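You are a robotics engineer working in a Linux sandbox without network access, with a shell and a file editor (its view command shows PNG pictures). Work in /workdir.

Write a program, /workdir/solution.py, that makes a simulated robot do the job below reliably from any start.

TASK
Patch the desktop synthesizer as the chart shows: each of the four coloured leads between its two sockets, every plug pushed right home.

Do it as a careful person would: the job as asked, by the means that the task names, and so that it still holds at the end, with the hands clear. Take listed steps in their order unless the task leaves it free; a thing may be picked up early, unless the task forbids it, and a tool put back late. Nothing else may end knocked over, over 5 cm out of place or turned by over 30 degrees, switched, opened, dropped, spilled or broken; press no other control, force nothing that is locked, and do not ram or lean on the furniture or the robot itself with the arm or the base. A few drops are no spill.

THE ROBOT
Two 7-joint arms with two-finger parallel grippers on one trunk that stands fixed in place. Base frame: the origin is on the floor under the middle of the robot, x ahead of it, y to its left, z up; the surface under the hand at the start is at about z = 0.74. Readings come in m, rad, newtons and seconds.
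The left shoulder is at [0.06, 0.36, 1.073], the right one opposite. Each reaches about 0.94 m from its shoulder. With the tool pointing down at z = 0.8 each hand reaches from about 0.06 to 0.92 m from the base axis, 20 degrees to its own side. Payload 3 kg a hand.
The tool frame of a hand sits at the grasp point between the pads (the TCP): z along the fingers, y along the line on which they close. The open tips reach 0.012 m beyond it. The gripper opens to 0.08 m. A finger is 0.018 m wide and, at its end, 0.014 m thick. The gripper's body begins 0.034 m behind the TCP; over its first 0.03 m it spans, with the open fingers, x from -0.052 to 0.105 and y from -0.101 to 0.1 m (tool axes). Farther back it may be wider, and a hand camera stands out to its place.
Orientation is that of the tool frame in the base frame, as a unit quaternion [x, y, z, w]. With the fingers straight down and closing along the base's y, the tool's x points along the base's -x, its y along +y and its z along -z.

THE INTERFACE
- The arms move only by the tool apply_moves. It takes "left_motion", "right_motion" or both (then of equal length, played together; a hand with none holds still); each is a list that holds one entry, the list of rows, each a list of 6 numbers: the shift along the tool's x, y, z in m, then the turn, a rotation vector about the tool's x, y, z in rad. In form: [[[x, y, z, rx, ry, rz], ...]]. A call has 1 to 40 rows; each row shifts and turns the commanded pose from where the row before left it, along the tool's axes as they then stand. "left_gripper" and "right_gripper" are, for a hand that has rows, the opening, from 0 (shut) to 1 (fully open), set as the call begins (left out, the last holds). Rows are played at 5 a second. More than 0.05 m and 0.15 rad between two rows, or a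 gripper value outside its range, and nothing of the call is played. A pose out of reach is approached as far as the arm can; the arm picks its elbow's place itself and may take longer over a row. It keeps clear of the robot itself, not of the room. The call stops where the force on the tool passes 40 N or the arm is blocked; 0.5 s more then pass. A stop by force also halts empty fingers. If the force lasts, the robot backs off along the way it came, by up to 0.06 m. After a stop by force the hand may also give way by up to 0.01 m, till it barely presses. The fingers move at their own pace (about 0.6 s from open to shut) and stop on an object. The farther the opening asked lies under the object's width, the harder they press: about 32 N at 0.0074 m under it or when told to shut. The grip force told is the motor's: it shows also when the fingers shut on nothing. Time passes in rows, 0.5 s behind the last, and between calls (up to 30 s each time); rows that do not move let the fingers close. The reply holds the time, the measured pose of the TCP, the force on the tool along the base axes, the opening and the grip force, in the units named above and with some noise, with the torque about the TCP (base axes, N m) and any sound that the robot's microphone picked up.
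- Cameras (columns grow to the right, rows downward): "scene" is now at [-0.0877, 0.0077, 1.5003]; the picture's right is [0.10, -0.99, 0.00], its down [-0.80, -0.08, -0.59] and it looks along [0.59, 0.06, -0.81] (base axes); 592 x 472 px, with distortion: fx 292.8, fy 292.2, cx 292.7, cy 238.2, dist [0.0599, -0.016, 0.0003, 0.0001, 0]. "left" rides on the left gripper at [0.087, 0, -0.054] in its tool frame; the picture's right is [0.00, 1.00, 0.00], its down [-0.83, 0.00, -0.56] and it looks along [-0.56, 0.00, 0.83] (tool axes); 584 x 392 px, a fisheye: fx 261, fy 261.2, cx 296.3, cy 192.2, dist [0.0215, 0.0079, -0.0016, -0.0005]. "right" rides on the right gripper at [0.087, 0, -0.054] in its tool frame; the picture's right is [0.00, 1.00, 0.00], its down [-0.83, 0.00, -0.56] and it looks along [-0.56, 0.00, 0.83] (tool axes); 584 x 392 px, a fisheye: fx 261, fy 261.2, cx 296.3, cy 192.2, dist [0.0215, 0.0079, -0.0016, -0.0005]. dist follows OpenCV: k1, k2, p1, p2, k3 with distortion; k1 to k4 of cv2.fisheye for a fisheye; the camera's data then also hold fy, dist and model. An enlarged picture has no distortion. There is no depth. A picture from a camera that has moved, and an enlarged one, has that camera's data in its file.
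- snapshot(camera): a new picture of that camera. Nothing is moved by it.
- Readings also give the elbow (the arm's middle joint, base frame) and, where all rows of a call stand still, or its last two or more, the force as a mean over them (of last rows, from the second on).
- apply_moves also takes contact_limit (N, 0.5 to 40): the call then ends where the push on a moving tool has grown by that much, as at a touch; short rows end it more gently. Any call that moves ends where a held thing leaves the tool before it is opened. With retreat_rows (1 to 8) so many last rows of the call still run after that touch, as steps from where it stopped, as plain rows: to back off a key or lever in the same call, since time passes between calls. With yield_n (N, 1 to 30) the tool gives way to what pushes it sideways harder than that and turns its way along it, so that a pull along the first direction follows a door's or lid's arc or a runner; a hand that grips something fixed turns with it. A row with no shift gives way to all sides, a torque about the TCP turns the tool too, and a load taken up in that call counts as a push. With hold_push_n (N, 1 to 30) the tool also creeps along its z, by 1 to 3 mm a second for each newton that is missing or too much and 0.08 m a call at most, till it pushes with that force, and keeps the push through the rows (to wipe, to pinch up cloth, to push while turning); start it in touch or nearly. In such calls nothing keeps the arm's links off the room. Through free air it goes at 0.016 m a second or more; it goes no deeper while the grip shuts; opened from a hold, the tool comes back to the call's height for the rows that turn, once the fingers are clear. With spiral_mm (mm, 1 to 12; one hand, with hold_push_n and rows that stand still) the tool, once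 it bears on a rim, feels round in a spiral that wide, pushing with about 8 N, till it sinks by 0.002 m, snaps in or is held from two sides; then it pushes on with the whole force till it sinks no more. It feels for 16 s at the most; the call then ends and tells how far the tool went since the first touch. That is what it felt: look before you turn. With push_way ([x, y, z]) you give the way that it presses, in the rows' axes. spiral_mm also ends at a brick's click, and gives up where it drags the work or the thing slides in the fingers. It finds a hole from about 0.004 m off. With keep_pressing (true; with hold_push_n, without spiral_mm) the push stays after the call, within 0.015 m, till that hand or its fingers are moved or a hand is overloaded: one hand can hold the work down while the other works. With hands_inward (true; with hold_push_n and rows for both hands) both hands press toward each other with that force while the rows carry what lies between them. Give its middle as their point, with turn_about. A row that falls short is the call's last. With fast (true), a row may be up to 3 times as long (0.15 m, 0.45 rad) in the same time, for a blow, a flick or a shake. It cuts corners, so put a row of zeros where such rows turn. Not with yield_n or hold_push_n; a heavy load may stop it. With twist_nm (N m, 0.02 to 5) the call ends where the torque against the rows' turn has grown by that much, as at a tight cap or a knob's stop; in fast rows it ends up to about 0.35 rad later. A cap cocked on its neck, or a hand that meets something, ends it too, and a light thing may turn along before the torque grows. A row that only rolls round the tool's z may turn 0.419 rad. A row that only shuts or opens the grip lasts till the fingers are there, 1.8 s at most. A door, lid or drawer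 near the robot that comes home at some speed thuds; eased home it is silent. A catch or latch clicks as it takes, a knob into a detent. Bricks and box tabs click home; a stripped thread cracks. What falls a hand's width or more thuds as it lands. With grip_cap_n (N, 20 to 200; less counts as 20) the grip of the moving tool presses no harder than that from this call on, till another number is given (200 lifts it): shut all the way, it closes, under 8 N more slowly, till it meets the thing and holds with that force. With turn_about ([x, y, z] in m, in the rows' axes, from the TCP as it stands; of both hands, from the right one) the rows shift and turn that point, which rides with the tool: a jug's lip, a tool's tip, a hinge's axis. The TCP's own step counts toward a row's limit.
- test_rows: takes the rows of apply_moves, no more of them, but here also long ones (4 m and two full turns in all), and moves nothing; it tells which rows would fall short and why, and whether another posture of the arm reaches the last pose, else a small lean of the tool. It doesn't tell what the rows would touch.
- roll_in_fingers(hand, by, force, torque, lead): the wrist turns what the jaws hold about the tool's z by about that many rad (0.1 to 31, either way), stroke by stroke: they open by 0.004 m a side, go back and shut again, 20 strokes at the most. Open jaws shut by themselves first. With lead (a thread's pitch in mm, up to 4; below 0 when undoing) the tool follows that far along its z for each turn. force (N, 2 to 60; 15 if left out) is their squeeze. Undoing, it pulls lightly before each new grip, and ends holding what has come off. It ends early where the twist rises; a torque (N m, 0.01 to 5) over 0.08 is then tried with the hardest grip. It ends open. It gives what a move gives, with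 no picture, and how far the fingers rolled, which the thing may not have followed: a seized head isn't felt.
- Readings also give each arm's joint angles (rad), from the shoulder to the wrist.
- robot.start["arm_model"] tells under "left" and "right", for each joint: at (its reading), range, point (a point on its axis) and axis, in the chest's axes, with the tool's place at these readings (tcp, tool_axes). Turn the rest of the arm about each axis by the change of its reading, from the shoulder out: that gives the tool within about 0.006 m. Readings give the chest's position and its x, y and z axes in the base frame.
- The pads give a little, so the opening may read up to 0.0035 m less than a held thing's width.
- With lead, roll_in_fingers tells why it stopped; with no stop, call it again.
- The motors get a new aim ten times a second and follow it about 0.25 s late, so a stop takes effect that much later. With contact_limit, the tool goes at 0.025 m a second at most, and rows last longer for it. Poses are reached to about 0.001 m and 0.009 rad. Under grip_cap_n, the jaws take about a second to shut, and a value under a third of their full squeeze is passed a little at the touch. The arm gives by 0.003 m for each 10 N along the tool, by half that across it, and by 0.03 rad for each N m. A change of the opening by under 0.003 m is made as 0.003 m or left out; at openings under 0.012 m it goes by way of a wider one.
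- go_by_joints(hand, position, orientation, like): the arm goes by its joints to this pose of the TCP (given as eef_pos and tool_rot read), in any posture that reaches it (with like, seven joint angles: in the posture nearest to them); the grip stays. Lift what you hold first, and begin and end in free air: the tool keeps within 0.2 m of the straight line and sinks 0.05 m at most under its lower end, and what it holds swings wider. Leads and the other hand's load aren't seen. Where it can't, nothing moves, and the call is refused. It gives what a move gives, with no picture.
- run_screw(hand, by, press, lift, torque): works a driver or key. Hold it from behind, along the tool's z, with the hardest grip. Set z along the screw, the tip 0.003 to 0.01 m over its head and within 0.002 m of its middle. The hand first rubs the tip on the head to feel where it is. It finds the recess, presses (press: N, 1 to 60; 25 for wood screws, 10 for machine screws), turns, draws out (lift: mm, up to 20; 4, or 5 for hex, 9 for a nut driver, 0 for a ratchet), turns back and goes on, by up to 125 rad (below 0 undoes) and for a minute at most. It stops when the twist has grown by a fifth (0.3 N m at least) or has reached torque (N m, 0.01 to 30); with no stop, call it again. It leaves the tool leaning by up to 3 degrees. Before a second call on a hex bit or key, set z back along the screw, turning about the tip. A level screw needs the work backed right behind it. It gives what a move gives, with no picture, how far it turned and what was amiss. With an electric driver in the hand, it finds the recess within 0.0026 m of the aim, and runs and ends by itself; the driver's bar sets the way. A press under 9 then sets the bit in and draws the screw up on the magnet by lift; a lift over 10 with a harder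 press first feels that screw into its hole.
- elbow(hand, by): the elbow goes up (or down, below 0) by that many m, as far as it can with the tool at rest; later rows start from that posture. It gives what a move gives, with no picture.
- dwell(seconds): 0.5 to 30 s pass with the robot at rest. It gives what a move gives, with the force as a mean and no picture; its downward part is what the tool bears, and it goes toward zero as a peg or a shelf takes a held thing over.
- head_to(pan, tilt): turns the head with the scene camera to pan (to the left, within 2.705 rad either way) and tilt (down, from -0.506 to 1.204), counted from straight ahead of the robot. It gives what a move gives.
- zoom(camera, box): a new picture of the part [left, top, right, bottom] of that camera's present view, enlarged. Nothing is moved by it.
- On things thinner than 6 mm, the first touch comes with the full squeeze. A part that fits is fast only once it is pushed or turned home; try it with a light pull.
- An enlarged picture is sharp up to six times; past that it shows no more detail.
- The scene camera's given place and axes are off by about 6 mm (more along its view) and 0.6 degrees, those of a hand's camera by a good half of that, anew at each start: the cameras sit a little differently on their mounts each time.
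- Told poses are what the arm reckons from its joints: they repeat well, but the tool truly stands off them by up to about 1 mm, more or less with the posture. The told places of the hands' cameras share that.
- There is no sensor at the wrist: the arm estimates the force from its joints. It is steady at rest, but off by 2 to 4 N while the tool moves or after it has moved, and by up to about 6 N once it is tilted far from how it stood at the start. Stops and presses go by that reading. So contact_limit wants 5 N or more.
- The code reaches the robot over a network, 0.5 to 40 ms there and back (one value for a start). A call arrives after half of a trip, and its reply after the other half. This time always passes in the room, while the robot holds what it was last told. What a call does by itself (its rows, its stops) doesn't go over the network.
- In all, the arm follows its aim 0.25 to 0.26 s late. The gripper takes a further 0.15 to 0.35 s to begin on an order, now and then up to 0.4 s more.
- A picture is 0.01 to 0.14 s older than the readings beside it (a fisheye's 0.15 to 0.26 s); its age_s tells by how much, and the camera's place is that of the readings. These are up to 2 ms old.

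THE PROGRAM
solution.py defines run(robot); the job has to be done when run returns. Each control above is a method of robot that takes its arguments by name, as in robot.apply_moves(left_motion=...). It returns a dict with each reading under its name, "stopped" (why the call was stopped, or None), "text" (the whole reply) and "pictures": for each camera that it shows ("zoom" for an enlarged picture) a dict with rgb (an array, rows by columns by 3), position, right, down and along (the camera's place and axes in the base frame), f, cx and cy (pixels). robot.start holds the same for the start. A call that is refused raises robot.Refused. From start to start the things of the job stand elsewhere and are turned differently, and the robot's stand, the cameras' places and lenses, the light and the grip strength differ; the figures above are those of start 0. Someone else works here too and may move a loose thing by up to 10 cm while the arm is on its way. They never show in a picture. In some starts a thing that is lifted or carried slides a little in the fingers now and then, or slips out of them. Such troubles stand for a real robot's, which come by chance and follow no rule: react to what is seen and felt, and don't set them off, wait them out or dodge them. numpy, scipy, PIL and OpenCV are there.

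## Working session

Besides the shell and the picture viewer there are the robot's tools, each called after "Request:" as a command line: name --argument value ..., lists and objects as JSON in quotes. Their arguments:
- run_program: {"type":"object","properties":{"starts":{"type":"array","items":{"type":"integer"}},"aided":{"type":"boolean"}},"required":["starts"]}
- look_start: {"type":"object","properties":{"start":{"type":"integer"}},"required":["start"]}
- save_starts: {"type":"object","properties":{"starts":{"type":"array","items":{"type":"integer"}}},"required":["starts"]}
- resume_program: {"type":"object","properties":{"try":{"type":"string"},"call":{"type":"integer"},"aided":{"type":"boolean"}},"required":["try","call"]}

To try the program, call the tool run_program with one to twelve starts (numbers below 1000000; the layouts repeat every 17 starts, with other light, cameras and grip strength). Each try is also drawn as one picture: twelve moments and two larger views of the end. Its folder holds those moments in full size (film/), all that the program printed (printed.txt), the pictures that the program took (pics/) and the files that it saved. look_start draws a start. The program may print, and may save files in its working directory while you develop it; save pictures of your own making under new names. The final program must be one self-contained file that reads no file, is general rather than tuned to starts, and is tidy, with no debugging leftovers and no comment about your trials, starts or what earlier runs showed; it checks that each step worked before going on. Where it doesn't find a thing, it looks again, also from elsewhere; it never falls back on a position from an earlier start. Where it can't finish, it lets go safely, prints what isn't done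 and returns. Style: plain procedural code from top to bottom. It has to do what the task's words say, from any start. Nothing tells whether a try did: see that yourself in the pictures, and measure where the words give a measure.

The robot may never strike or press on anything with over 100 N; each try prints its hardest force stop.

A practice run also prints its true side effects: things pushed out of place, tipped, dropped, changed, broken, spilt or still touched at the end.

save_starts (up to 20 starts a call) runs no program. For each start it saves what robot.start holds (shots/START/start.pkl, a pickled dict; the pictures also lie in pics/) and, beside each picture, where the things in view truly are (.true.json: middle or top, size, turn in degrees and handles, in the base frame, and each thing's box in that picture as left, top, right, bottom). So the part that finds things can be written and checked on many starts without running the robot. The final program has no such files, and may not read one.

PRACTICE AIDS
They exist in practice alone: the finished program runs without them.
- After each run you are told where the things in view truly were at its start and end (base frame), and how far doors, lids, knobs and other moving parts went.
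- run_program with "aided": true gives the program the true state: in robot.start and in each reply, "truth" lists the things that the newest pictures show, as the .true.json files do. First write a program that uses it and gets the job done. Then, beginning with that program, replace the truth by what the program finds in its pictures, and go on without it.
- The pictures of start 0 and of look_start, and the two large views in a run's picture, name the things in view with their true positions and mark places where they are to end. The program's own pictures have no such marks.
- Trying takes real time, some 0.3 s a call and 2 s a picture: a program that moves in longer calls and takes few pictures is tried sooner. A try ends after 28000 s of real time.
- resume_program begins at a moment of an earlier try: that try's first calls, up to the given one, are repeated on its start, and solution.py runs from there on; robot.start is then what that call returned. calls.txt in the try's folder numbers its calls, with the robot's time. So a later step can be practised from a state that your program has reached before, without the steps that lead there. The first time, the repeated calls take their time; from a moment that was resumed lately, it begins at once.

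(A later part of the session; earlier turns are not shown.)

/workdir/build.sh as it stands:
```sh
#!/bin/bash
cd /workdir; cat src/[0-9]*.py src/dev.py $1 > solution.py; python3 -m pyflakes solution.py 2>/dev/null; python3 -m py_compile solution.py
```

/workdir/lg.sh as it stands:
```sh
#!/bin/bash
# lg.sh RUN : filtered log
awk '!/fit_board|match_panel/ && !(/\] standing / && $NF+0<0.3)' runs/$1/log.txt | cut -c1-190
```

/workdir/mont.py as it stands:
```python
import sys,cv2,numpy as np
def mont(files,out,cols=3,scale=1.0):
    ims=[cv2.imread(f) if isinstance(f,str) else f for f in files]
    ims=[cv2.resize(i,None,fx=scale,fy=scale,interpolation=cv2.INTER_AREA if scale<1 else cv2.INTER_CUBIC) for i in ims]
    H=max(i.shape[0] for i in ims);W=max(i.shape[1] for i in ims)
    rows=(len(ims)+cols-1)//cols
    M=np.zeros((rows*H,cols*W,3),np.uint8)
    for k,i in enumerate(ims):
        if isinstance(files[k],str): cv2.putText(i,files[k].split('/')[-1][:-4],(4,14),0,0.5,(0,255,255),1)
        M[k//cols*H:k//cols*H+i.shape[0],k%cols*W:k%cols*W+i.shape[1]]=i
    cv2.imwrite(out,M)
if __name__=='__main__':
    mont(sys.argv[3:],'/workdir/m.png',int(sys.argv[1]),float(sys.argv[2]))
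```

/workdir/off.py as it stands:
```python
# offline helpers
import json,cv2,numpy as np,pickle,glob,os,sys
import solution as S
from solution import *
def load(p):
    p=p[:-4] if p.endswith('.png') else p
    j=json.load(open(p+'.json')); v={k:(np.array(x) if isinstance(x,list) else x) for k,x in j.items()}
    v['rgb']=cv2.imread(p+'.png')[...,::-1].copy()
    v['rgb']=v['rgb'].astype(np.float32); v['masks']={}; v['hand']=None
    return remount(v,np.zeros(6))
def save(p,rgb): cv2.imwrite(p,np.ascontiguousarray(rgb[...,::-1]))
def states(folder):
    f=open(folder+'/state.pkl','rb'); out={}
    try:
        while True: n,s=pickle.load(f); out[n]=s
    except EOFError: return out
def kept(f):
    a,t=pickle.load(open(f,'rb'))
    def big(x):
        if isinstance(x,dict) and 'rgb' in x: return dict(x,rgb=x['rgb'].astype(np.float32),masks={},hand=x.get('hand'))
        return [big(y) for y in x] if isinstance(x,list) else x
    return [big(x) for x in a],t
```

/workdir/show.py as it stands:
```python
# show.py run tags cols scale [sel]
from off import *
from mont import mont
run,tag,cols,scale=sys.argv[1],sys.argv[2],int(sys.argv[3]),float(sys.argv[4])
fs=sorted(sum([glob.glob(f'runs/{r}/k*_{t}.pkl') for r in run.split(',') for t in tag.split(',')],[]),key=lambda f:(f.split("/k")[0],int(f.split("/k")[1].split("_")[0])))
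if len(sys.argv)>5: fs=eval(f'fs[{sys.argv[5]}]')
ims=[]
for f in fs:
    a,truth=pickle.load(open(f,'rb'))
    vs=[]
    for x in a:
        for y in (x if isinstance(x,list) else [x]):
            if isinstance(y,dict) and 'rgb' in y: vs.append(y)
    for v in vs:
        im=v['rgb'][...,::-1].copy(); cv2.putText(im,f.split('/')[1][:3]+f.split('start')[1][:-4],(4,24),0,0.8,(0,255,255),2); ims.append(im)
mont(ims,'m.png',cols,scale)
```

View /workdir/start0/pics/000_scene.png

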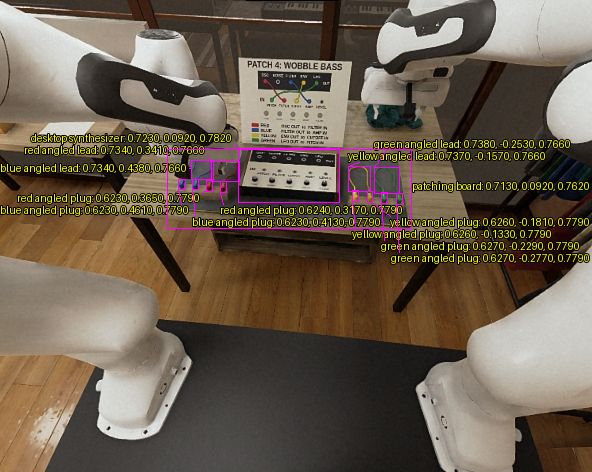

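```bash
cd /workdir && ./lg.sh 024_start6 | head -90
```

```text
[48] standing red [-0.5  -0.5   1.25] -0.0 0.812
[48] standing red [ 0.25  -1.496 -0.75 ] 0.018 0.79
[48] standing blue [-0.25 -1.75 -0.25] 0.018 0.8
[48] standing blue [-0.75 -2.   -0.5 ] 0.018 0.851
[55] standing yellow [-0.503 -1.031  1.75 ] 0.053 0.674
[55] standing yellow [ 0.25  -0.009  0.   ] 0.035 0.624
[55] standing green [ 0.75  0.5  -0.75] 0.018 0.804
[55] standing green [ 0.5   1.   -0.25] -0.0 0.848
[55] racks {'red': [10, 12], 'blue': [14, 16], 'yellow': [11, 13], 'green': [15, 17]}
[62] standing red [-0.259 -1.259 -1.5  ] -0.0 0.969
[62] plan red OSC OUT left (0.0, 0.0, -0.0)
[76] hold [-0.464 -0.716  0.   ] [0. 0.] [-0.451 -0.724  0.   ] 1.27
[80] pushed True [  1.203   0.089 -30.66 ] [-3.7, -0.1, 29.3]
[84] standing red [ 0.   0.  -0.5] 0.035 0.959
[91] standing yellow [-1.509  2.75  -0.5  ] 0.018 0.954
[91] plan yellow ENV OUT right (0.0, 0.0, 0.018)
[104] hold [-0.018  0.522  0.75 ] [0. 0.] [0.019 0.522 0.75 ] 1.222
[107] pushed True [  0.576   0.416 -31.253] [-4.3, -2.7, 29.2]
[111] standing yellow [ 0.    0.   -0.25] -0.035 0.998
[118] standing blue [ 0.   -1.5  -1.75] -0.018 0.987
[118] plan blue FILTER OUT left (0.262, 0.262, -0.018)
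[132] hold [-0.294 -0.801  0.079] [15. 15.] [-0.233 -0.824 -0.   ] 1.157
[135] pushed True [  1.192   0.523 -30.218] [-2.5, 0.9, 29.7]
[139] standing blue [ 0.    0.   -0.25] 0.088 0.899
[147] standing green [-2.    3.5  -0.75] -0.018 0.99
[147] plan green LFO OUT right (0.0, 0.0, -0.018)
[160] hold [-0.232  0.267 -0.25 ] [0. 0.] [-0.241  0.259 -0.25 ] 1.155
[163] pushed True [  0.243  -0.294 -31.015] [-3.6, 0.4, 29.6]
[167] standing green [ 0.    0.   -0.25] 0.053 0.959
[175] standing red [ 0.754 -2.454 -1.75 ] -0.105 0.985
[175] plan red FILTER IN left (0.0, 0.0, -0.105)
[189] hold [ 0.   -0.25  0.25] [ 0. -0.] [ 0.   -0.25  0.25] 1.068
[192] pushed True [  1.186   0.928 -30.87 ] [-3.2, 0.3, 29.5]
[196] standing red [0.   0.   0.25] 0.035 0.972
[203] standing yellow [ 0.002  3.54  -0.25 ] 0.402 0.965
[203] plan yellow CUTOFF IN right (0.0, 0.0, 0.402)
[216] hold [ 0.286 -0.241  0.22 ] [0.   3.58] [ 2.711 -0.194  0.313] 0.977
[219] pushed True [  0.892  -0.295 -31.279] [-1.7, -1.0, 29.2]
[223] standing yellow [ 0.    0.   -0.25] 0.035 0.782
[230] standing blue [ 1.591 -2.884 -2.   ] -0.82 0.89
[230] plan blue AMP IN left (0.175, 0.175, -0.82)
[245] hold [-1.918  0.197  3.821] [ 10.    -71.508] [-35.549   0.753  36.272] 0.735
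[245] TROUBLE the plug has turned too far in the fingers
[252] lies [(array([0.07 , 0.017, 0.797]), 0), (array([ 0.001, -0.06 ,  0.812]), 90)]
[269] standing green [0.796 2.141 0.25 ] 0.629 0.815
[275] standing blue [ 0.255  0.846 -0.25 ] 0.088 0.83
[281] standing blue [ 7.299 -7.428 -0.25 ] 0.228 0.321
[293] standing blue [ 7.884 -8.575  0.   ] 0.28 0.419
[293] stock blue [2] {0, 2, 3, 4, 6, 7}
[299] standing green [ 1.017  1.673 -1.   ] 0.629 0.966
[299] plan green PITCH IN right (0.0, 0.0, 0.629)
[314] hold [0.96  0.    0.502] [0.    3.581] [3.362 0.059 0.637] 0.995
[317] pushed True [  0.549  -0.152 -31.122] [-3.0, -1.7, 28.7]
[321] standing green [ 0.   0.  -0.5] 0.07 0.961
[342] thickest blue [ 0.    -0.08   0.813] [0.911 0.915 0.935 0.941 0.954 0.97 ]
[348] standing blue [-0.02   0.319  0.5  ] 0.087 0.709
[348] plan blue FILTER OUT right (0.0, 0.0, 0.087)
[367] hold [-2.476 -0.     0.972] [  0.    -53.428] [-32.016  -0.     18.331] 0.667
[371] TROUBLE the right hand cannot reach FILTER OUT as it holds the plug
[377] lies [(array([0.07 , 0.014, 0.798]), 0), (array([-0.02 , -0.047,  0.811]), 90)]
[400] standing blue [-0.467  0.838  1.25 ] -0.105 0.993
[418] standing blue [0.884 5.531 0.25 ] -2.862 0.33
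[418] stock blue [2] {0, 3, 4, 5, 6, 7}
[438] thickest blue [-0.024 -0.064  0.807] [0.808 0.84  0.877 0.971 0.981 0.984]
[462] standing blue [-0.464  0.534  1.5  ] -0.088 0.99
[462] plan blue FILTER OUT right (0.087, 0.087, -0.088)
[472] TROUBLE the plug slipped out of the right hand
[474] lies [(array([ 0.161, -0.002,  0.799]), 1), (array([ 0.085, -0.068,  0.812]), 88)]
[497] standing blue [0.969 1.114 1.5  ] -0.105 0.699
[515] stock blue [2] {0, 3, 4, 5, 6, 7}
[519] TROUBLE the left hand did not get where it was sent
[522] lies [(array([0.07 , 0.016, 0.799]), 1), (array([ 0.007, -0.062,  0.812]), 88)]
[545] standing blue [0.082 0.833 1.75 ] -0.104 0.715
[563] stock blue [2] {0, 3, 4, 5, 6, 7}
[568] TROUBLE the left hand did not get where it was sent
[571] lies [(array([0.07 , 0.016, 0.799]), 1), (array([ 0.007, -0.063,  0.812]), 88)]
[594] standing blue [-0.542  0.73   2.5  ] -0.105 0.7
[612] stock blue [2] {0, 3, 4, 5, 6, 7}
[616] TROUBLE the left hand did not get where it was sent
[619] lies [(array([0.07 , 0.016, 0.799]), 1), (array([ 0.008, -0.063,  0.812]), 88)]
[642] standing blue [0.348 0.809 1.75 ] -0.104 0.695
[660] stock blue [2] {0, 3, 4, 5, 6, 7}
[664] TROUBLE the left hand did not get where it was sent
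[667] lies [(array([0.07 , 0.016, 0.799]), 1), (array([ 0.008, -0.063,  0.812]), 88)]
[670] TROUBLE the left hand did not get where it was sent
[673] lies [(array([0.07 , 0.016, 0.799]), 1), (array([ 0.008, -0.063,  0.812]), 88)]
[696] standing blue [-0.531  1.184  2.   ] -0.105 0.721
[714] stock blue [2] {0, 3, 4, 5, 6, 7}
[718] TROUBLE the left hand did not get where it was sent
[721] lies [(array([0.07 , 0.016, 0.799]), 1), (array([ 0.007, -0.062,  0.812]), 88)]
```

```bash
cd /workdir && ./lg.sh 024_start14 | head -150
```

```text
[48] standing red [-1.25  0.    0.  ] -0.0 0.776
[48] standing red [-1.   -0.25 -1.  ] 0.018 0.781
[48] standing blue [-1.25 -0.5  -1.  ] 0.018 0.764
[48] standing blue [-1.   -0.25 -1.75] 0.018 0.817
[55] standing yellow [-0.25  0.    0.5 ] 0.018 0.506
[55] standing green [0.241 0.741 0.   ] -0.018 0.754
[55] standing green [ 0.25  1.   -0.25] -0.018 0.846
[55] racks {'red': [10, 12], 'blue': [14, 16], 'yellow': [13], 'green': [15, 17]}
[62] standing red [-1.5   0.   -1.75] -0.018 0.939
[62] plan red OSC OUT left (0.0, 0.0, -0.018)
[75] hold [0.285 0.49  0.25 ] [ 0.    -1.002] [-0.401  0.483  0.251] 1.25
[78] pushed True [  0.474   0.027 -30.91 ] [-1.3, 0.4, 27.6]
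[82] standing red [ 0.   0.  -0.5] 0.087 0.813
[102] thickest yellow [-0.072 -0.188  0.764] [0.    0.    0.    0.959 0.991 0.997]
[108] standing yellow [ 1.25  1.   -1.25] -0.0 0.864
[108] plan yellow ENV OUT right (0.0, 0.0, 0.0)
[125] thickest yellow [-0.17  -0.062  0.959] [0.845 0.903 0.904]
[125] loose [-0.167 -0.065  0.955] [-0.36   0.714 -0.601] [0.228 0.692 0.685] 0.879
[137] thickest yellow [-0.205 -0.064  0.956] [0.909 0.935 0.951]
[137] loose [-0.207 -0.058  0.958] [ 0.005 -0.785 -0.619] [-0.18  -0.61   0.772] 0.969
[151] hold [0.743 0.93  1.991] [ 0. -2.] [-0.581  0.905  1.99 ] 1.11
[155] pushed True [  0.73    0.264 -31.923] [-0.4, 0.9, 1.1]
[158] standing yellow [0. 0. 0.] 0.035 0.946
[169] hold [ 1.286  0.733 -0.492] [0.    2.005] [ 2.712  0.545 -0.423] 1.204
[174] pushed True [  0.318   0.195 -35.203] [-6.2, 0.2, 28.9]
[178] standing yellow [0. 0. 0.] -0.105 0.941
[186] standing blue [-1.25  -0.009 -2.5  ] -0.018 0.945
[186] plan blue FILTER OUT left (0.262, 0.262, -0.018)
[200] hold [-13.728  -0.29   11.568] [15.    56.249] [8.474 0.013 4.691] 1.007
[200] TROUBLE the plug has turned too far in the fingers
[207] lies [(array([0.028, 0.057, 0.81 ]), 85), (array([-0.1  ,  0.313,  0.78 ]), 2)]
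[217] standing red [-0.476 -0.249  0.25 ] -0.122 0.797
[217] standing blue [-0.17 -0.89 -0.75] -0.733 0.633
[224] standing green [ 0.75  0.5  -0.75] -0.0 0.748
[224] standing green [ 0.5  1.  -0.5] -0.018 0.836
[236] stock blue [14] {0, 3, 7}
[256] thickest blue [0.032 0.04  0.813] [0.    0.204 0.36  0.968 0.97  0.981]
[263] standing blue [-0.447 -0.495 -2.5  ] -0.733 0.764
[263] plan blue AMP IN left (0.253, 0.175, -0.733)
[280] thickest blue [-0.172  0.204  0.936] [0.921 0.922 0.945]
[280] loose [-0.174  0.207  0.934] [-0.902  0.307  0.304] [ 0.283 -0.111  0.953] 1.001
[292] thickest blue [-0.208  0.199  0.966] [0.883 0.884 0.948]
[292] loose [-0.208  0.2    0.962] [0.035 0.959 0.28 ] [ 0.203 -0.281  0.938] 0.906
[305] hold [ 0.741  0.759 -0.75 ] [0. 0.] [ 0.792  0.705 -0.75 ] 1.185
[305] cord [ 4.646 -7.317  0.   ] [ 0.411 -0.912 -0.   ] 41
[316] hold [ 0.026 -0.249  0.25 ] [0. 0.] [ 0.009 -0.25   0.25 ] 1.197
[316] cord [ 4.071 -8.286  0.   ] [ 0.455 -0.89  -0.   ] 42
[327] hold [ 0.249  0.026 -0.   ] [0. 0.] [ 0.25  -0.013 -0.   ] 1.205
[327] cord [ 3.434 -8.724  0.   ] [ 0.474 -0.881 -0.   ] 38
[338] hold [-0.232 -0.267 -0.25 ] [0. 1.] [ 0.428 -0.305 -0.248] 1.207
[338] cord [ 3.868 -7.816  0.   ] [ 0.529 -0.849 -0.   ] 38
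[349] hold [-0.268  0.205  0.255] [1. 1.] [-0.233  0.25   0.25 ] 1.2
[349] cord [ 2.672 -9.633  0.   ] [ 0.498 -0.867 -0.   ] 64
[360] hold [-0.012  0.216  0.   ] [1. 1.] [ 0.026  0.215 -0.   ] 1.195
[360] cord [ 4.279 -7.765  0.   ] [ 0.497 -0.868 -0.   ] 34
[371] hold [ 0.022 -0.     0.75 ] [ 1.    -0.002] [-0.66   0.012  0.756] 1.232
[371] cord [ 2.288 -9.737  0.   ] [ 0.502 -0.865 -0.   ] 59
[376] pushed True [  1.397   0.358 -32.515] [-4.4, -0.6, 30.3]
[380] standing blue [ 0.    0.   -0.75] 0.139 0.974
[391] hold [-0.654  1.036 -0.722] [10.    12.573] [ 1.155  1.161 -0.81 ] 1.085
[396] pushed True [  1.422  -1.028 -30.909] [-1.8, 3.1, 28.3]
[400] standing blue [ 0.    0.   -0.25] -0.244 0.773
[408] standing green [0.75 1.25 0.25] -0.0 0.962
[408] plan green LFO OUT right (0.0, 0.0, 0.0)
[421] hold [0.75  0.491 0.   ] [ 0. -0.] [ 0.767  0.465 -0.   ] 1.15
[425] pushed True [ -0.263   0.177 -32.527] [-2.6, -2.0, 30.4]
[429] standing green [0. 0. 0.] 0.105 0.992
[436] standing red [-0.725  0.222 -2.25 ] -0.105 0.943
[436] plan red FILTER IN left (0.0, 0.0, -0.105)
[450] hold [-0.082  0.017  0.649] [ 0.    -1.576] [-1.137 -0.022  0.666] 1.011
[454] pushed True [  1.646  -1.015 -32.106] [-4.9, 1.3, 29.3]
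[458] standing red [ 0.    0.   -1.25] 0.122 0.523
[465] standing green [2.505 2.08  0.25 ] 0.594 0.912
[465] plan green PITCH IN right (0.0, 0.0, 0.594)
[478] hold [ 0.536  0.56  -0.311] [0.    2.583] [ 2.317  0.519 -0.248] 0.959
[483] pushed True [  1.809  -0.057 -31.839] [-4.8, -3.0, 29.4]
[487] standing green [0. 0. 0.] 0.07 0.796
[507] standing red [-2.242 -0.715  0.   ] 0.157 0.84
[507] standing red [-1.516  0.214 -0.75 ] 0.07 0.914
[507] standing blue [-1.484  0.786 -1.   ] 0.087 0.845
[507] standing green [-2.   0.  -0.5] 0.035 0.898
[527] standing blue [0.194 0.724 1.5  ] -0.262 0.848
[527] standing yellow [-0.215  0.512  2.25 ] -0.087 0.986
[527] standing yellow [0.25 0.25 1.25] 0.018 0.858
[527] standing green [-0.193  1.036  2.   ] 0.105 0.986
[527] looked over {3, 4}
[533] standing yellow [0.214 0.484 0.   ] -0.07 0.956
[546] standing yellow [ 0.983  0.751 -0.25 ] -0.087 0.939
[552] standing green [0.501 0.889 0.25 ] 0.122 0.973
[563] standing green [0.544 1.181 0.5  ] 0.105 0.975
[582] standing red [-2.08  -0.477 -0.75 ] 0.157 0.843
[582] standing red [-1.267  0.232 -1.25 ] 0.07 0.943
[582] standing blue [-1.772  0.72  -0.25 ] 0.088 0.852
[582] standing green [-1.75   0.009 -0.75 ] 0.035 0.924
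[601] standing blue [0.742 0.837 0.75 ] -0.262 0.865
[601] standing yellow [0.554 0.783 1.5  ] -0.087 0.974
[601] standing yellow [0.75 0.75 0.5 ] 0.018 0.873
[601] standing green [0.291 1.242 1.75 ] 0.105 0.988
[601] looked over set()
[604] real time 1596.139
```

```bash
cd /workdir && for d in runs/01[6-9]* runs/02*; do n=$(grep -c "" $d/trace.txt 2>/dev/null); echo "$d calls=$n $(cat $d/printed.txt 2>/dev/null | tail -1 | cut -c1-70)"; grep -h -A1 "slipped" $d/log.txt $d/printed.txt 2>/dev/null | head -6 | cut -c1-150; done
```

```text
runs/016_start0 calls=262 
runs/017_start0 calls=2 yield2 120.6 [778.7  51.6 819.9] [ 0.032 -0.307  0.016] [1.7, 0.6, 30.
runs/018_start1 calls=252 
runs/018_start2 calls=226 
[174] TROUBLE the plug slipped out of the fingers
[182] standing blue [ 1.625  0.1   18.   ] -0.817 0.58
runs/018_start3 calls=218 
[100] TROUBLE the plug slipped out of the fingers
[108] standing green [-0.884  0.124 18.   ] -0.002 0.972
runs/018_start4 calls=241 
runs/019_start10 calls=250 
runs/019_start11 calls=246 
runs/019_start12 calls=254 
runs/019_start13 calls=257 
runs/019_start15 calls=251 
runs/019_start16 calls=256 
runs/019_start5 calls=250 
runs/019_start6 calls=252 
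runs/019_start7 calls=255 
runs/019_start9 calls=248 
runs/020_start1 calls=304 
runs/020_start11 calls=313 
runs/020_start13 calls=304 
runs/020_start2 calls=234 
[89] TROUBLE the plug slipped out of the fingers [array([-0.113, -0.271,  0.848])]
[94] lies [(array([-0.101, -0.223,  0.779]), 0), (array([-0.102, -0.27 ,  0.779]), 0)]
--
[136] TROUBLE the plug slipped out of the fingers [array([-0.114, -0.367,  0.85 ])]
[141] lies [(array([-0.101, -0.319,  0.779]), 0), (array([-0.102, -0.367,  0.779]), 0)]
--
runs/020_start3 calls=354 
runs/020_start6 calls=312 
runs/021_start2 calls=17 
runs/022_start8 calls=120 
runs/023_start13 calls=391 
runs/023_start14 calls=236 
[111] TROUBLE the plug slipped out of the right hand
[117] lies [(array([-0.087, -0.196,  0.759]), 90), (array([-0.095, -0.247,  0.789]), 80)]
runs/023_start2 calls=268 
runs/023_start3 calls=1350 
runs/023_start6 calls=244 
runs/023_start8 calls=439 <run_path>.Trouble: the left camera does not show the sockets
[392] TROUBLE the plug slipped out of the right hand
[398] lies [(array([0.012, 0.07 , 0.809]), 80), (array([ 0.073, -0.037,  0.806]), 1)]
--
    raise Trouble(f"the plug slipped out of the {hand} hand")
<run_path>.Trouble: the plug slipped out of the right hand

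runs/024_start13 calls=1327 Not done: green in LFO OUT, green in PITCH IN
runs/024_start14 calls=604 Patched.
runs/024_start6 calls=1458 Not done: red in OSC OUT, blue in FILTER OUT, blue in AMP IN, green in
[472] TROUBLE the plug slipped out of the right hand
[474] lies [(array([ 0.161, -0.002,  0.799]), 1), (array([ 0.085, -0.068,  0.812]), 88)]
runs/024_start8 calls=2714 Not done: blue in FILTER OUT, blue in AMP IN, yellow in CUTOFF IN
```

```bash
cd /workdir && ./lg.sh 024_start8 | head -60; ./lg.sh 023_start2 | grep -v standing | head -40
```

```text
[48] standing red [0.991 0.25  0.5  ] 0.035 0.744
[48] standing red [ 1.5  -0.25 -1.  ] 0.035 0.742
[48] standing blue [ 1.241 -0.241 -1.   ] 0.018 0.755
[48] standing blue [ 1.  -0.5 -1. ] 0.018 0.822
[55] standing yellow [ 0.965 -0.501 -0.25 ] 0.053 0.586
[55] standing green [ 1.5   0.25 -1.25] 0.018 0.778
[55] standing green [ 1.25  0.5  -0.75] -0.0 0.837
[55] racks {'red': [10, 12], 'blue': [14, 16], 'yellow': [13], 'green': [15, 17]}
[62] standing red [ 0.75  0.   -1.25] -0.0 0.965
[62] plan red OSC OUT left (0.0, 0.0, 0.0)
[75] hold [ 0.255 -0.25   0.491] [ 0.    -1.003] [-0.415 -0.257  0.493] 1.27
[78] pushed True [  0.708   0.238 -31.625] [-5.7, 0.9, 28.8]
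[82] standing red [0. 0. 0.] 0.087 0.964
[102] thickest yellow [-0.08  -0.196  0.759] [0.    0.    0.    0.979 0.987 0.998]
[108] standing yellow [-1.527  0.285 -0.75 ] 0.035 0.893
[108] plan yellow ENV OUT right (0.175, 0.175, 0.035)
[125] thickest yellow [-0.174 -0.168  0.948] [0.911 0.916 0.963]
[125] loose [-0.173 -0.17   0.944] [-0.342  0.767 -0.542] [-0.157  0.522  0.838] 0.946
[137] thickest yellow [-0.208 -0.171  0.957] [0.928 0.938 0.955]
[137] loose [-0.208 -0.169  0.957] [ 0.008 -0.844 -0.536] [-0.093 -0.535  0.84 ] 0.806
[149] thickest yellow [-0.207 -0.17   0.957] [0.94  0.943 0.957]
[149] loose [-0.208 -0.168  0.957] [ 0.027 -0.841 -0.541] [-0.06  -0.542  0.838] 0.804
[161] thickest yellow [-0.21  -0.167  0.959] [0.861 0.959 0.963]
[161] loose [-0.208 -0.168  0.957] [ 0.028 -0.842 -0.539] [-0.06  -0.54   0.839] 0.742
[173] thickest yellow [-0.213 -0.162  0.962] [0.916 0.943 0.967]
[173] loose [-0.215 -0.157  0.962] [-0.147 -0.831 -0.537] [-0.179 -0.511  0.841] 0.849
[185] thickest yellow [-0.21  -0.162  0.959] [0.923 0.933 0.947]
[185] loose [-0.21  -0.162  0.96 ] [-0.144 -0.819 -0.556] [-0.183 -0.53   0.828] 0.801
[197] hold [0.405 0.534 0.699] [10. 12.] [1.63  0.479 0.791] 1.215
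[200] pushed True [  0.406   0.403 -31.656] [-1.0, -1.5, 29.4]
[204] standing yellow [0. 0. 0.] -0.035 0.928
[206] TROUBLE the hanging yellow plug cannot be taken
[209] lies [(array([-0.115, -0.148,  0.769]), 89), (array([ 0.069, -0.042,  0.796]), 0)]
[218] standing red [ 0.009 -0.233  0.75 ] -0.035 0.687
[218] standing blue [-0.254  0.5   -1.   ] -0.0 0.761
[218] standing blue [-0.259  0.259 -1.25 ] 0.018 0.817
[225] standing green [-1.25  0.75 -1.25] 0.018 0.789
[225] standing green [-1.25  1.   -1.25] -0.0 0.836
[231] standing yellow [-2.508  0.768  0.25 ] -0.035 0.979
[238] stock yellow [3] {0, 3}
[244] standing blue [-1.    0.5  -1.25] -0.0 0.981
[244] plan blue FILTER OUT left (0.0, 0.0, 0.0)
[257] hold [-0.253 -0.061 -0.25 ] [ 0.    -0.997] [-0.927 -0.142 -0.24 ] 1.2
[257] cord [2.135 6.49  0.   ] [ 0.26   0.966 -0.   ] 144
[268] hold [-0.531  0.267  0.19 ] [-0.997  0.005] [0.142 0.273 0.195] 1.162
[271] pushed True [  1.434   0.638 -30.953] [-2.5, 0.7, 29.5]
[275] standing blue [ 0.   0.  -0.5] 0.122 0.857
[282] standing green [-1.5   0.5  -0.75] -0.0 0.971
[282] plan green LFO OUT right (0.0, 0.0, 0.0)
[295] hold [0.25 0.5  0.25] [ 0. -0.] [0.25 0.5  0.25] 1.222
[298] pushed True [  0.501   0.133 -31.321] [-3.6, -2.3, 29.6]
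[302] standing green [0. 0. 0.] 0.035 0.994
[309] standing red [ 1.035 -1.501 -0.75 ] -0.07 0.965
[309] plan red FILTER IN left (0.0, 0.0, -0.07)
[322] hold [-0.25  -0.009  0.991] [0.    1.003] [ 0.415 -0.002  0.993] 1.176
[322] cord [-3.839  2.875  0.   ] [-0.696  0.718  0.   ] 84
[333] hold [ 1.241 -0.255 -1.022] [1.003 0.001] [ 0.563 -0.244 -1.016] 1.05
[336] pushed True [ -0.573   0.016 -31.012] [-2.4, -2.0, 28.7]
[340] standing red [ 0.    0.   -0.75] -0.07 0.843
[347] standing blue [ 0.011 -1.011 -1.25 ] -0.75 0.867
[52] racks {'red': [10, 12], 'blue': [14, 16], 'yellow': [11, 13], 'green': [15, 17]}
[59] plan red OSC OUT left (0.087, 0.087, -0.018)
[73] hold [-0.162  0.     1.018] [5.    3.997] [-0.915  0.     1.01 ] 1.297
[76] pushed True [  1.197   0.099 -32.696] [-0.7, 2.3, 28.0]
[87] plan yellow ENV OUT right (0.0, 0.0, 0.0)
[102] hold [-0.25  0.25  0.5 ] [ 0.    -1.003] [-0.924  0.25   0.51 ] 1.263
[105] pushed True [  1.038   2.016 -32.31 ] [-0.6, 0.0, 27.2]
[116] plan blue FILTER OUT left (0.375, 0.349, -0.018)
[130] hold [0.   0.25 0.  ] [20. 20.] [-0.    0.25  0.  ] 1.138
[133] pushed True [  1.318   0.073 -33.21 ] [-0.5, 0.6, 0.4]
[143] TROUBLE no green plug stands where one was seen
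[149] lies [(array([-0.101, -0.319,  0.778]), 0), (array([-0.101, -0.367,  0.778]), 0)]
[177] stock green [] {0, 2, 3}
[184] plan red FILTER IN left (0.0, 0.0, -0.157)
[199] hold [ 0.25 -0.25  0.5 ] [ 0.    -1.003] [-0.424 -0.25   0.502] 1.311
[202] pushed True [  0.668  -0.114 -36.34 ] [-1.1, 3.7, 29.0]
[213] plan yellow CUTOFF IN right (0.0, 0.0, 0.384)
[226] hold [ 0.213 -0.5   -0.712] [0.    2.865] [ 2.198 -0.5   -0.651] 1.149
[231] pushed True [  1.204  -0.757 -31.339] [-2.1, -2.1, 29.5]
[242] plan blue AMP IN left (0.349, 0.349, -0.82)
[257] hold [ 0.086 -0.25   0.235] [20. 20.] [ 0.   -0.25  0.25] 1.158
[260] pushed True [  1.705   0.464 -33.076] [1.6, 3.2, 28.3]
[268] home {0, 2, 3, 6, 7, 8}
[268] real time 554.754
```

```bash
cd /workdir && ./lg.sh 020_start2 | grep -v standing | head -50; python3 show.py 020_start2,023_start14,024_start8,024_start14 top 3 0.8 0:9; ls runs/020_start2 runs/023_start14 | tr '\n' ' '
```

```text
[48] plan red OSC OUT ('left', 0.087, -0.004, -0.01)
[56] truth [array([-12.133,  -0.153,  24.359])]
[56] grip [ 0.108 -0.374  0.086] [ 0.003  0.004 -0.021] 0.778
[59] truth [array([-12.235,   0.468,  23.463])]
[59] grip [-0.57  -0.103 -0.015] [ 0.001 -0.004 -0.032] 0.756
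[65] watching True None
[72] touched 0.401 [-0.7, 1.6, -1.2] stopped in row 6 (left hand): the force on the tool changed by as much as was asked; the commanded pose now lies on the row's line, as far along as the t
[73] eased 10.2 [-0.021  0.121 37.8  ] [-3.4, 2.4, 6.5]
[73] entered 0 0 [-0.021  0.121 37.8  ] [-3.4, 2.4, 6.5]
[74] pushed True [-0.419  1.321 13.91 ] [-2.1, 1.1, 27.9]
[82] plan yellow ENV OUT ('right', 0.0, 0.001, -0.003)
[89] TROUBLE the plug slipped out of the fingers [array([-0.113, -0.271,  0.848])]
[94] lies [(array([-0.101, -0.223,  0.779]), 0), (array([-0.102, -0.27 ,  0.779]), 0)]
[97] plan blue FILTER OUT ('left', 0.349, 0.0, -0.177)
[105] truth [array([-12.095,  -0.315,  24.385])]
[105] grip [0.634 0.22  0.175] [-0. -0.  0.] 0.298
[108] truth [array([-11.575,   0.927,  24.432])]
[108] grip [0.807 0.116 0.212] [-0.004  0.     0.   ] 0.345
[114] watching True None
[120] touched 0.296 [-0.9, 0.5, -0.6] stopped in row 5 (left hand): the force on the tool changed by as much as was asked; the commanded pose now lies on the row's line, as far along as the 
[121] eased 10.685 [ 0.137  0.419 37.315] [-2.0, 4.0, 7.7]
[121] entered 0 0 [ 0.137  0.419 37.315] [-2.0, 4.0, 7.7]
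[122] pushed True [-0.666  1.045 16.025] [0.7, 3.6, 29.5]
[130] plan green LFO OUT ('right', 0.0, -0.013, -0.003)
[136] TROUBLE the plug slipped out of the fingers [array([-0.114, -0.367,  0.85 ])]
[141] lies [(array([-0.101, -0.319,  0.779]), 0), (array([-0.102, -0.367,  0.779]), 0)]
[144] plan green PITCH IN ('right', 0.0, -0.015, -0.003)
[150] TROUBLE the plug slipped out of the fingers [array([-0.112, -0.319,  0.877])]
[155] lies [(array([-0.104, -0.333,  0.79 ]), 77), (array([-0.102, -0.368,  0.779]), 0)]
[158] plan blue AMP IN ('left', 0.349, -0.798, -0.09)
[166] truth [array([-11.392,  -0.252,  23.986])]
[166] grip [0.544 0.495 0.289] [-0.     0.006  0.043] 0.494
[169] truth [array([-11.819,   0.51 ,  24.707])]
[169] grip [0.121 0.178 0.055] [-0.003 -0.     0.   ] 0.365
[175] watching True None
[180] entered 0 0 [ 0.001  0.138 40.498] [1.0, 1.1, -0.4]
[181] pushed True [-0.203  0.718 16.111] [-0.4, 1.8, 27.2]
[189] plan yellow CUTOFF IN ('right', 0.0, 0.005, -0.001)
[197] truth [array([-12.638,   0.745,  24.957])]
[197] grip [-0.119  0.216  0.046] [-0.001  0.003  0.011] 0.847
[200] truth [array([-12.632,   0.242,  24.705])]
[200] grip [0.021 0.351 0.118] [-0.002  0.009  0.005] 0.838
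[206] watching True None
[212] entered 0 0 [-0.657  0.232 39.895] [0.5, 0.5, 3.6]
[213] pushed True [ 0.052  0.634 16.489] [-2.6, -1.2, 29.6]
[221] plan red FILTER IN ('left', 0.0, -0.354, -0.009)
[227] TROUBLE the plug slipped out of the fingers [array([-0.109,  0.224,  0.856])]
[232] lies [(array([0.07 , 0.123, 0.797]), 0), (array([-0.102,  0.219,  0.796]), 10)]
[234] real time 468.254
runs/020_start2: calls.txt film film.png k048_hole.pkl k053_closed.pkl k056_grip.pkl k059_grip.pkl k061_socket.pkl k067_side.pkl k078_seated.pkl k082_hole.pkl k088_closed.pkl k094_top.pkl k097_hole.pkl k102_closed.pkl k105_grip.pkl k108_grip.pkl k110_socket.pkl k116_side.pkl k126_seated.pkl k130_hole.pkl k135_closed.pkl k141_top.pkl k144_hole.pkl k149_closed.pkl k155_top.pkl k158_hole.pkl k163_closed.pkl k166_grip.pkl k169_grip.pkl k171_socket.pkl k177_side.pkl k185_seated.pkl k189_hole.pkl k194_closed.pkl k197_grip.pkl k200_grip.pkl k202_socket.pkl k208_side.pkl k217_seated.pkl k221_hole.pkl k226_closed.pkl k232_top.pkl k234_top.pkl log.txt pics printed.txt solution.py state.pkl trace.txt  runs/023_start14: calls.txt film film.png k048_rack.pkl k052_rack.pkl k059_hole.pkl k072_side.pkl k081_seated.pkl k101_lying.pkl k107_hole.pkl k117_top.pkl k123_rack.pkl k127_rack.pkl k133_hole.pkl k139_hole.pkl k145_hole.pkl k151_hole.pkl k164_side.pkl k173_seated.pkl k180_hole.pkl k195_side.pkl k204_seated.pkl k211_hole.pkl k225_side.pkl k232_seated.pkl k236_top.pkl log.txt pics printed.txt solution.py state.pkl trace.txt 
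```

View /workdir/m.png

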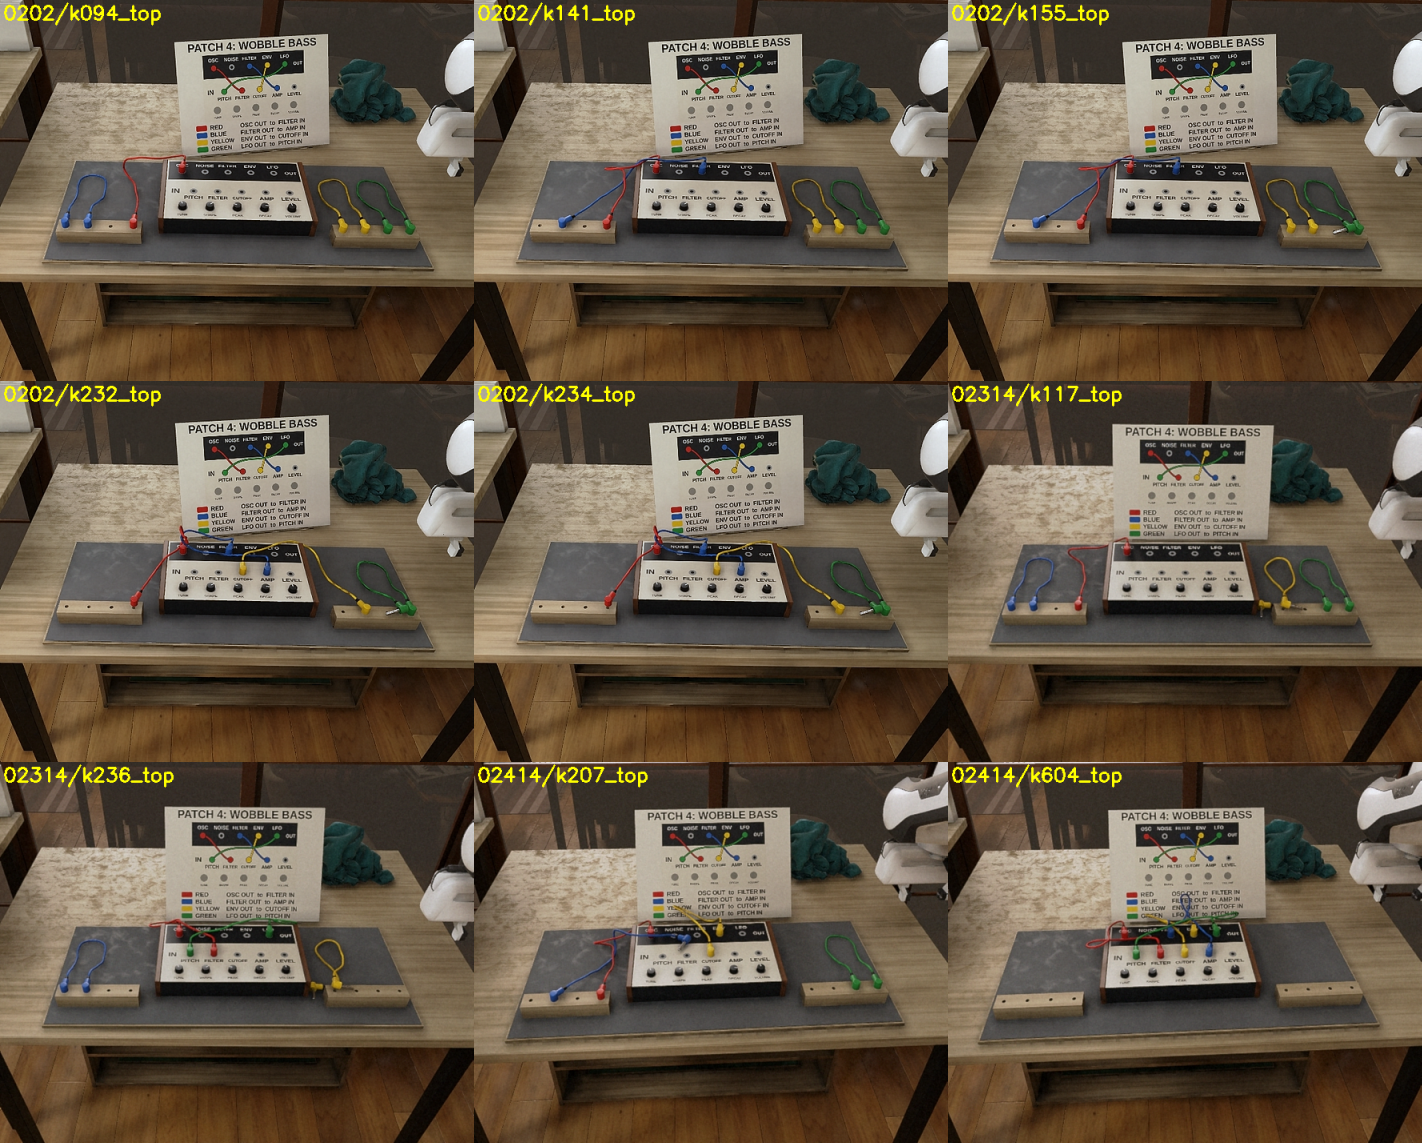

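```bash
cd /workdir && ./build.sh && grep -H "turned too far" -B1 runs/02[34]*/log.txt | grep hold | cut -c1-200; cat > t1.py <<'E'
from off import *
from mont import mont
fs=['024_start6/k245','024_start13/k272','024_start14/k200','024_start8/k551','023_start13/k125','024_start14/k305']
ims=[]
for f in fs:
    g=glob.glob(f'runs/{f}_side.pkl')
    if not g: print('no',f); continue
    a,t=kept(g[0])
    for v in a[:2]:
        im=v['rgb'].astype(np.uint8)[...,::-1].copy(); cv2.putText(im,f,(4,24),0,0.8,(0,255,255),2); ims.append(im)
mont(ims,'m.png',4,0.7)
E
python3 t1.py
```

```text
runs/024_start13/log.txt-[272] hold [-8.902 -0.259  7.874] [20.    56.669] [11.814 -0.466  4.607] 0.892
runs/024_start13/log.txt-[487] hold [-6.649  1.465  1.678] [ 5.    48.832] [21.099  3.687  6.968] 1.146
runs/024_start14/log.txt-[200] hold [-13.728  -0.29   11.568] [15.    56.249] [8.474 0.013 4.691] 1.007
runs/024_start6/log.txt-[245] hold [-1.918  0.197  3.821] [ 10.    -71.508] [-35.549   0.753  36.272] 0.735
runs/024_start8/log.txt-[551] hold [-0.751  0.044  0.244] [36.497 37.499] [-0.063  0.042 -0.257] 1.131
runs/024_start8/log.txt-[1621] hold [ 2.392 -0.5   -1.286] [20.    58.675] [26.713 -0.5    9.927] 0.971
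```

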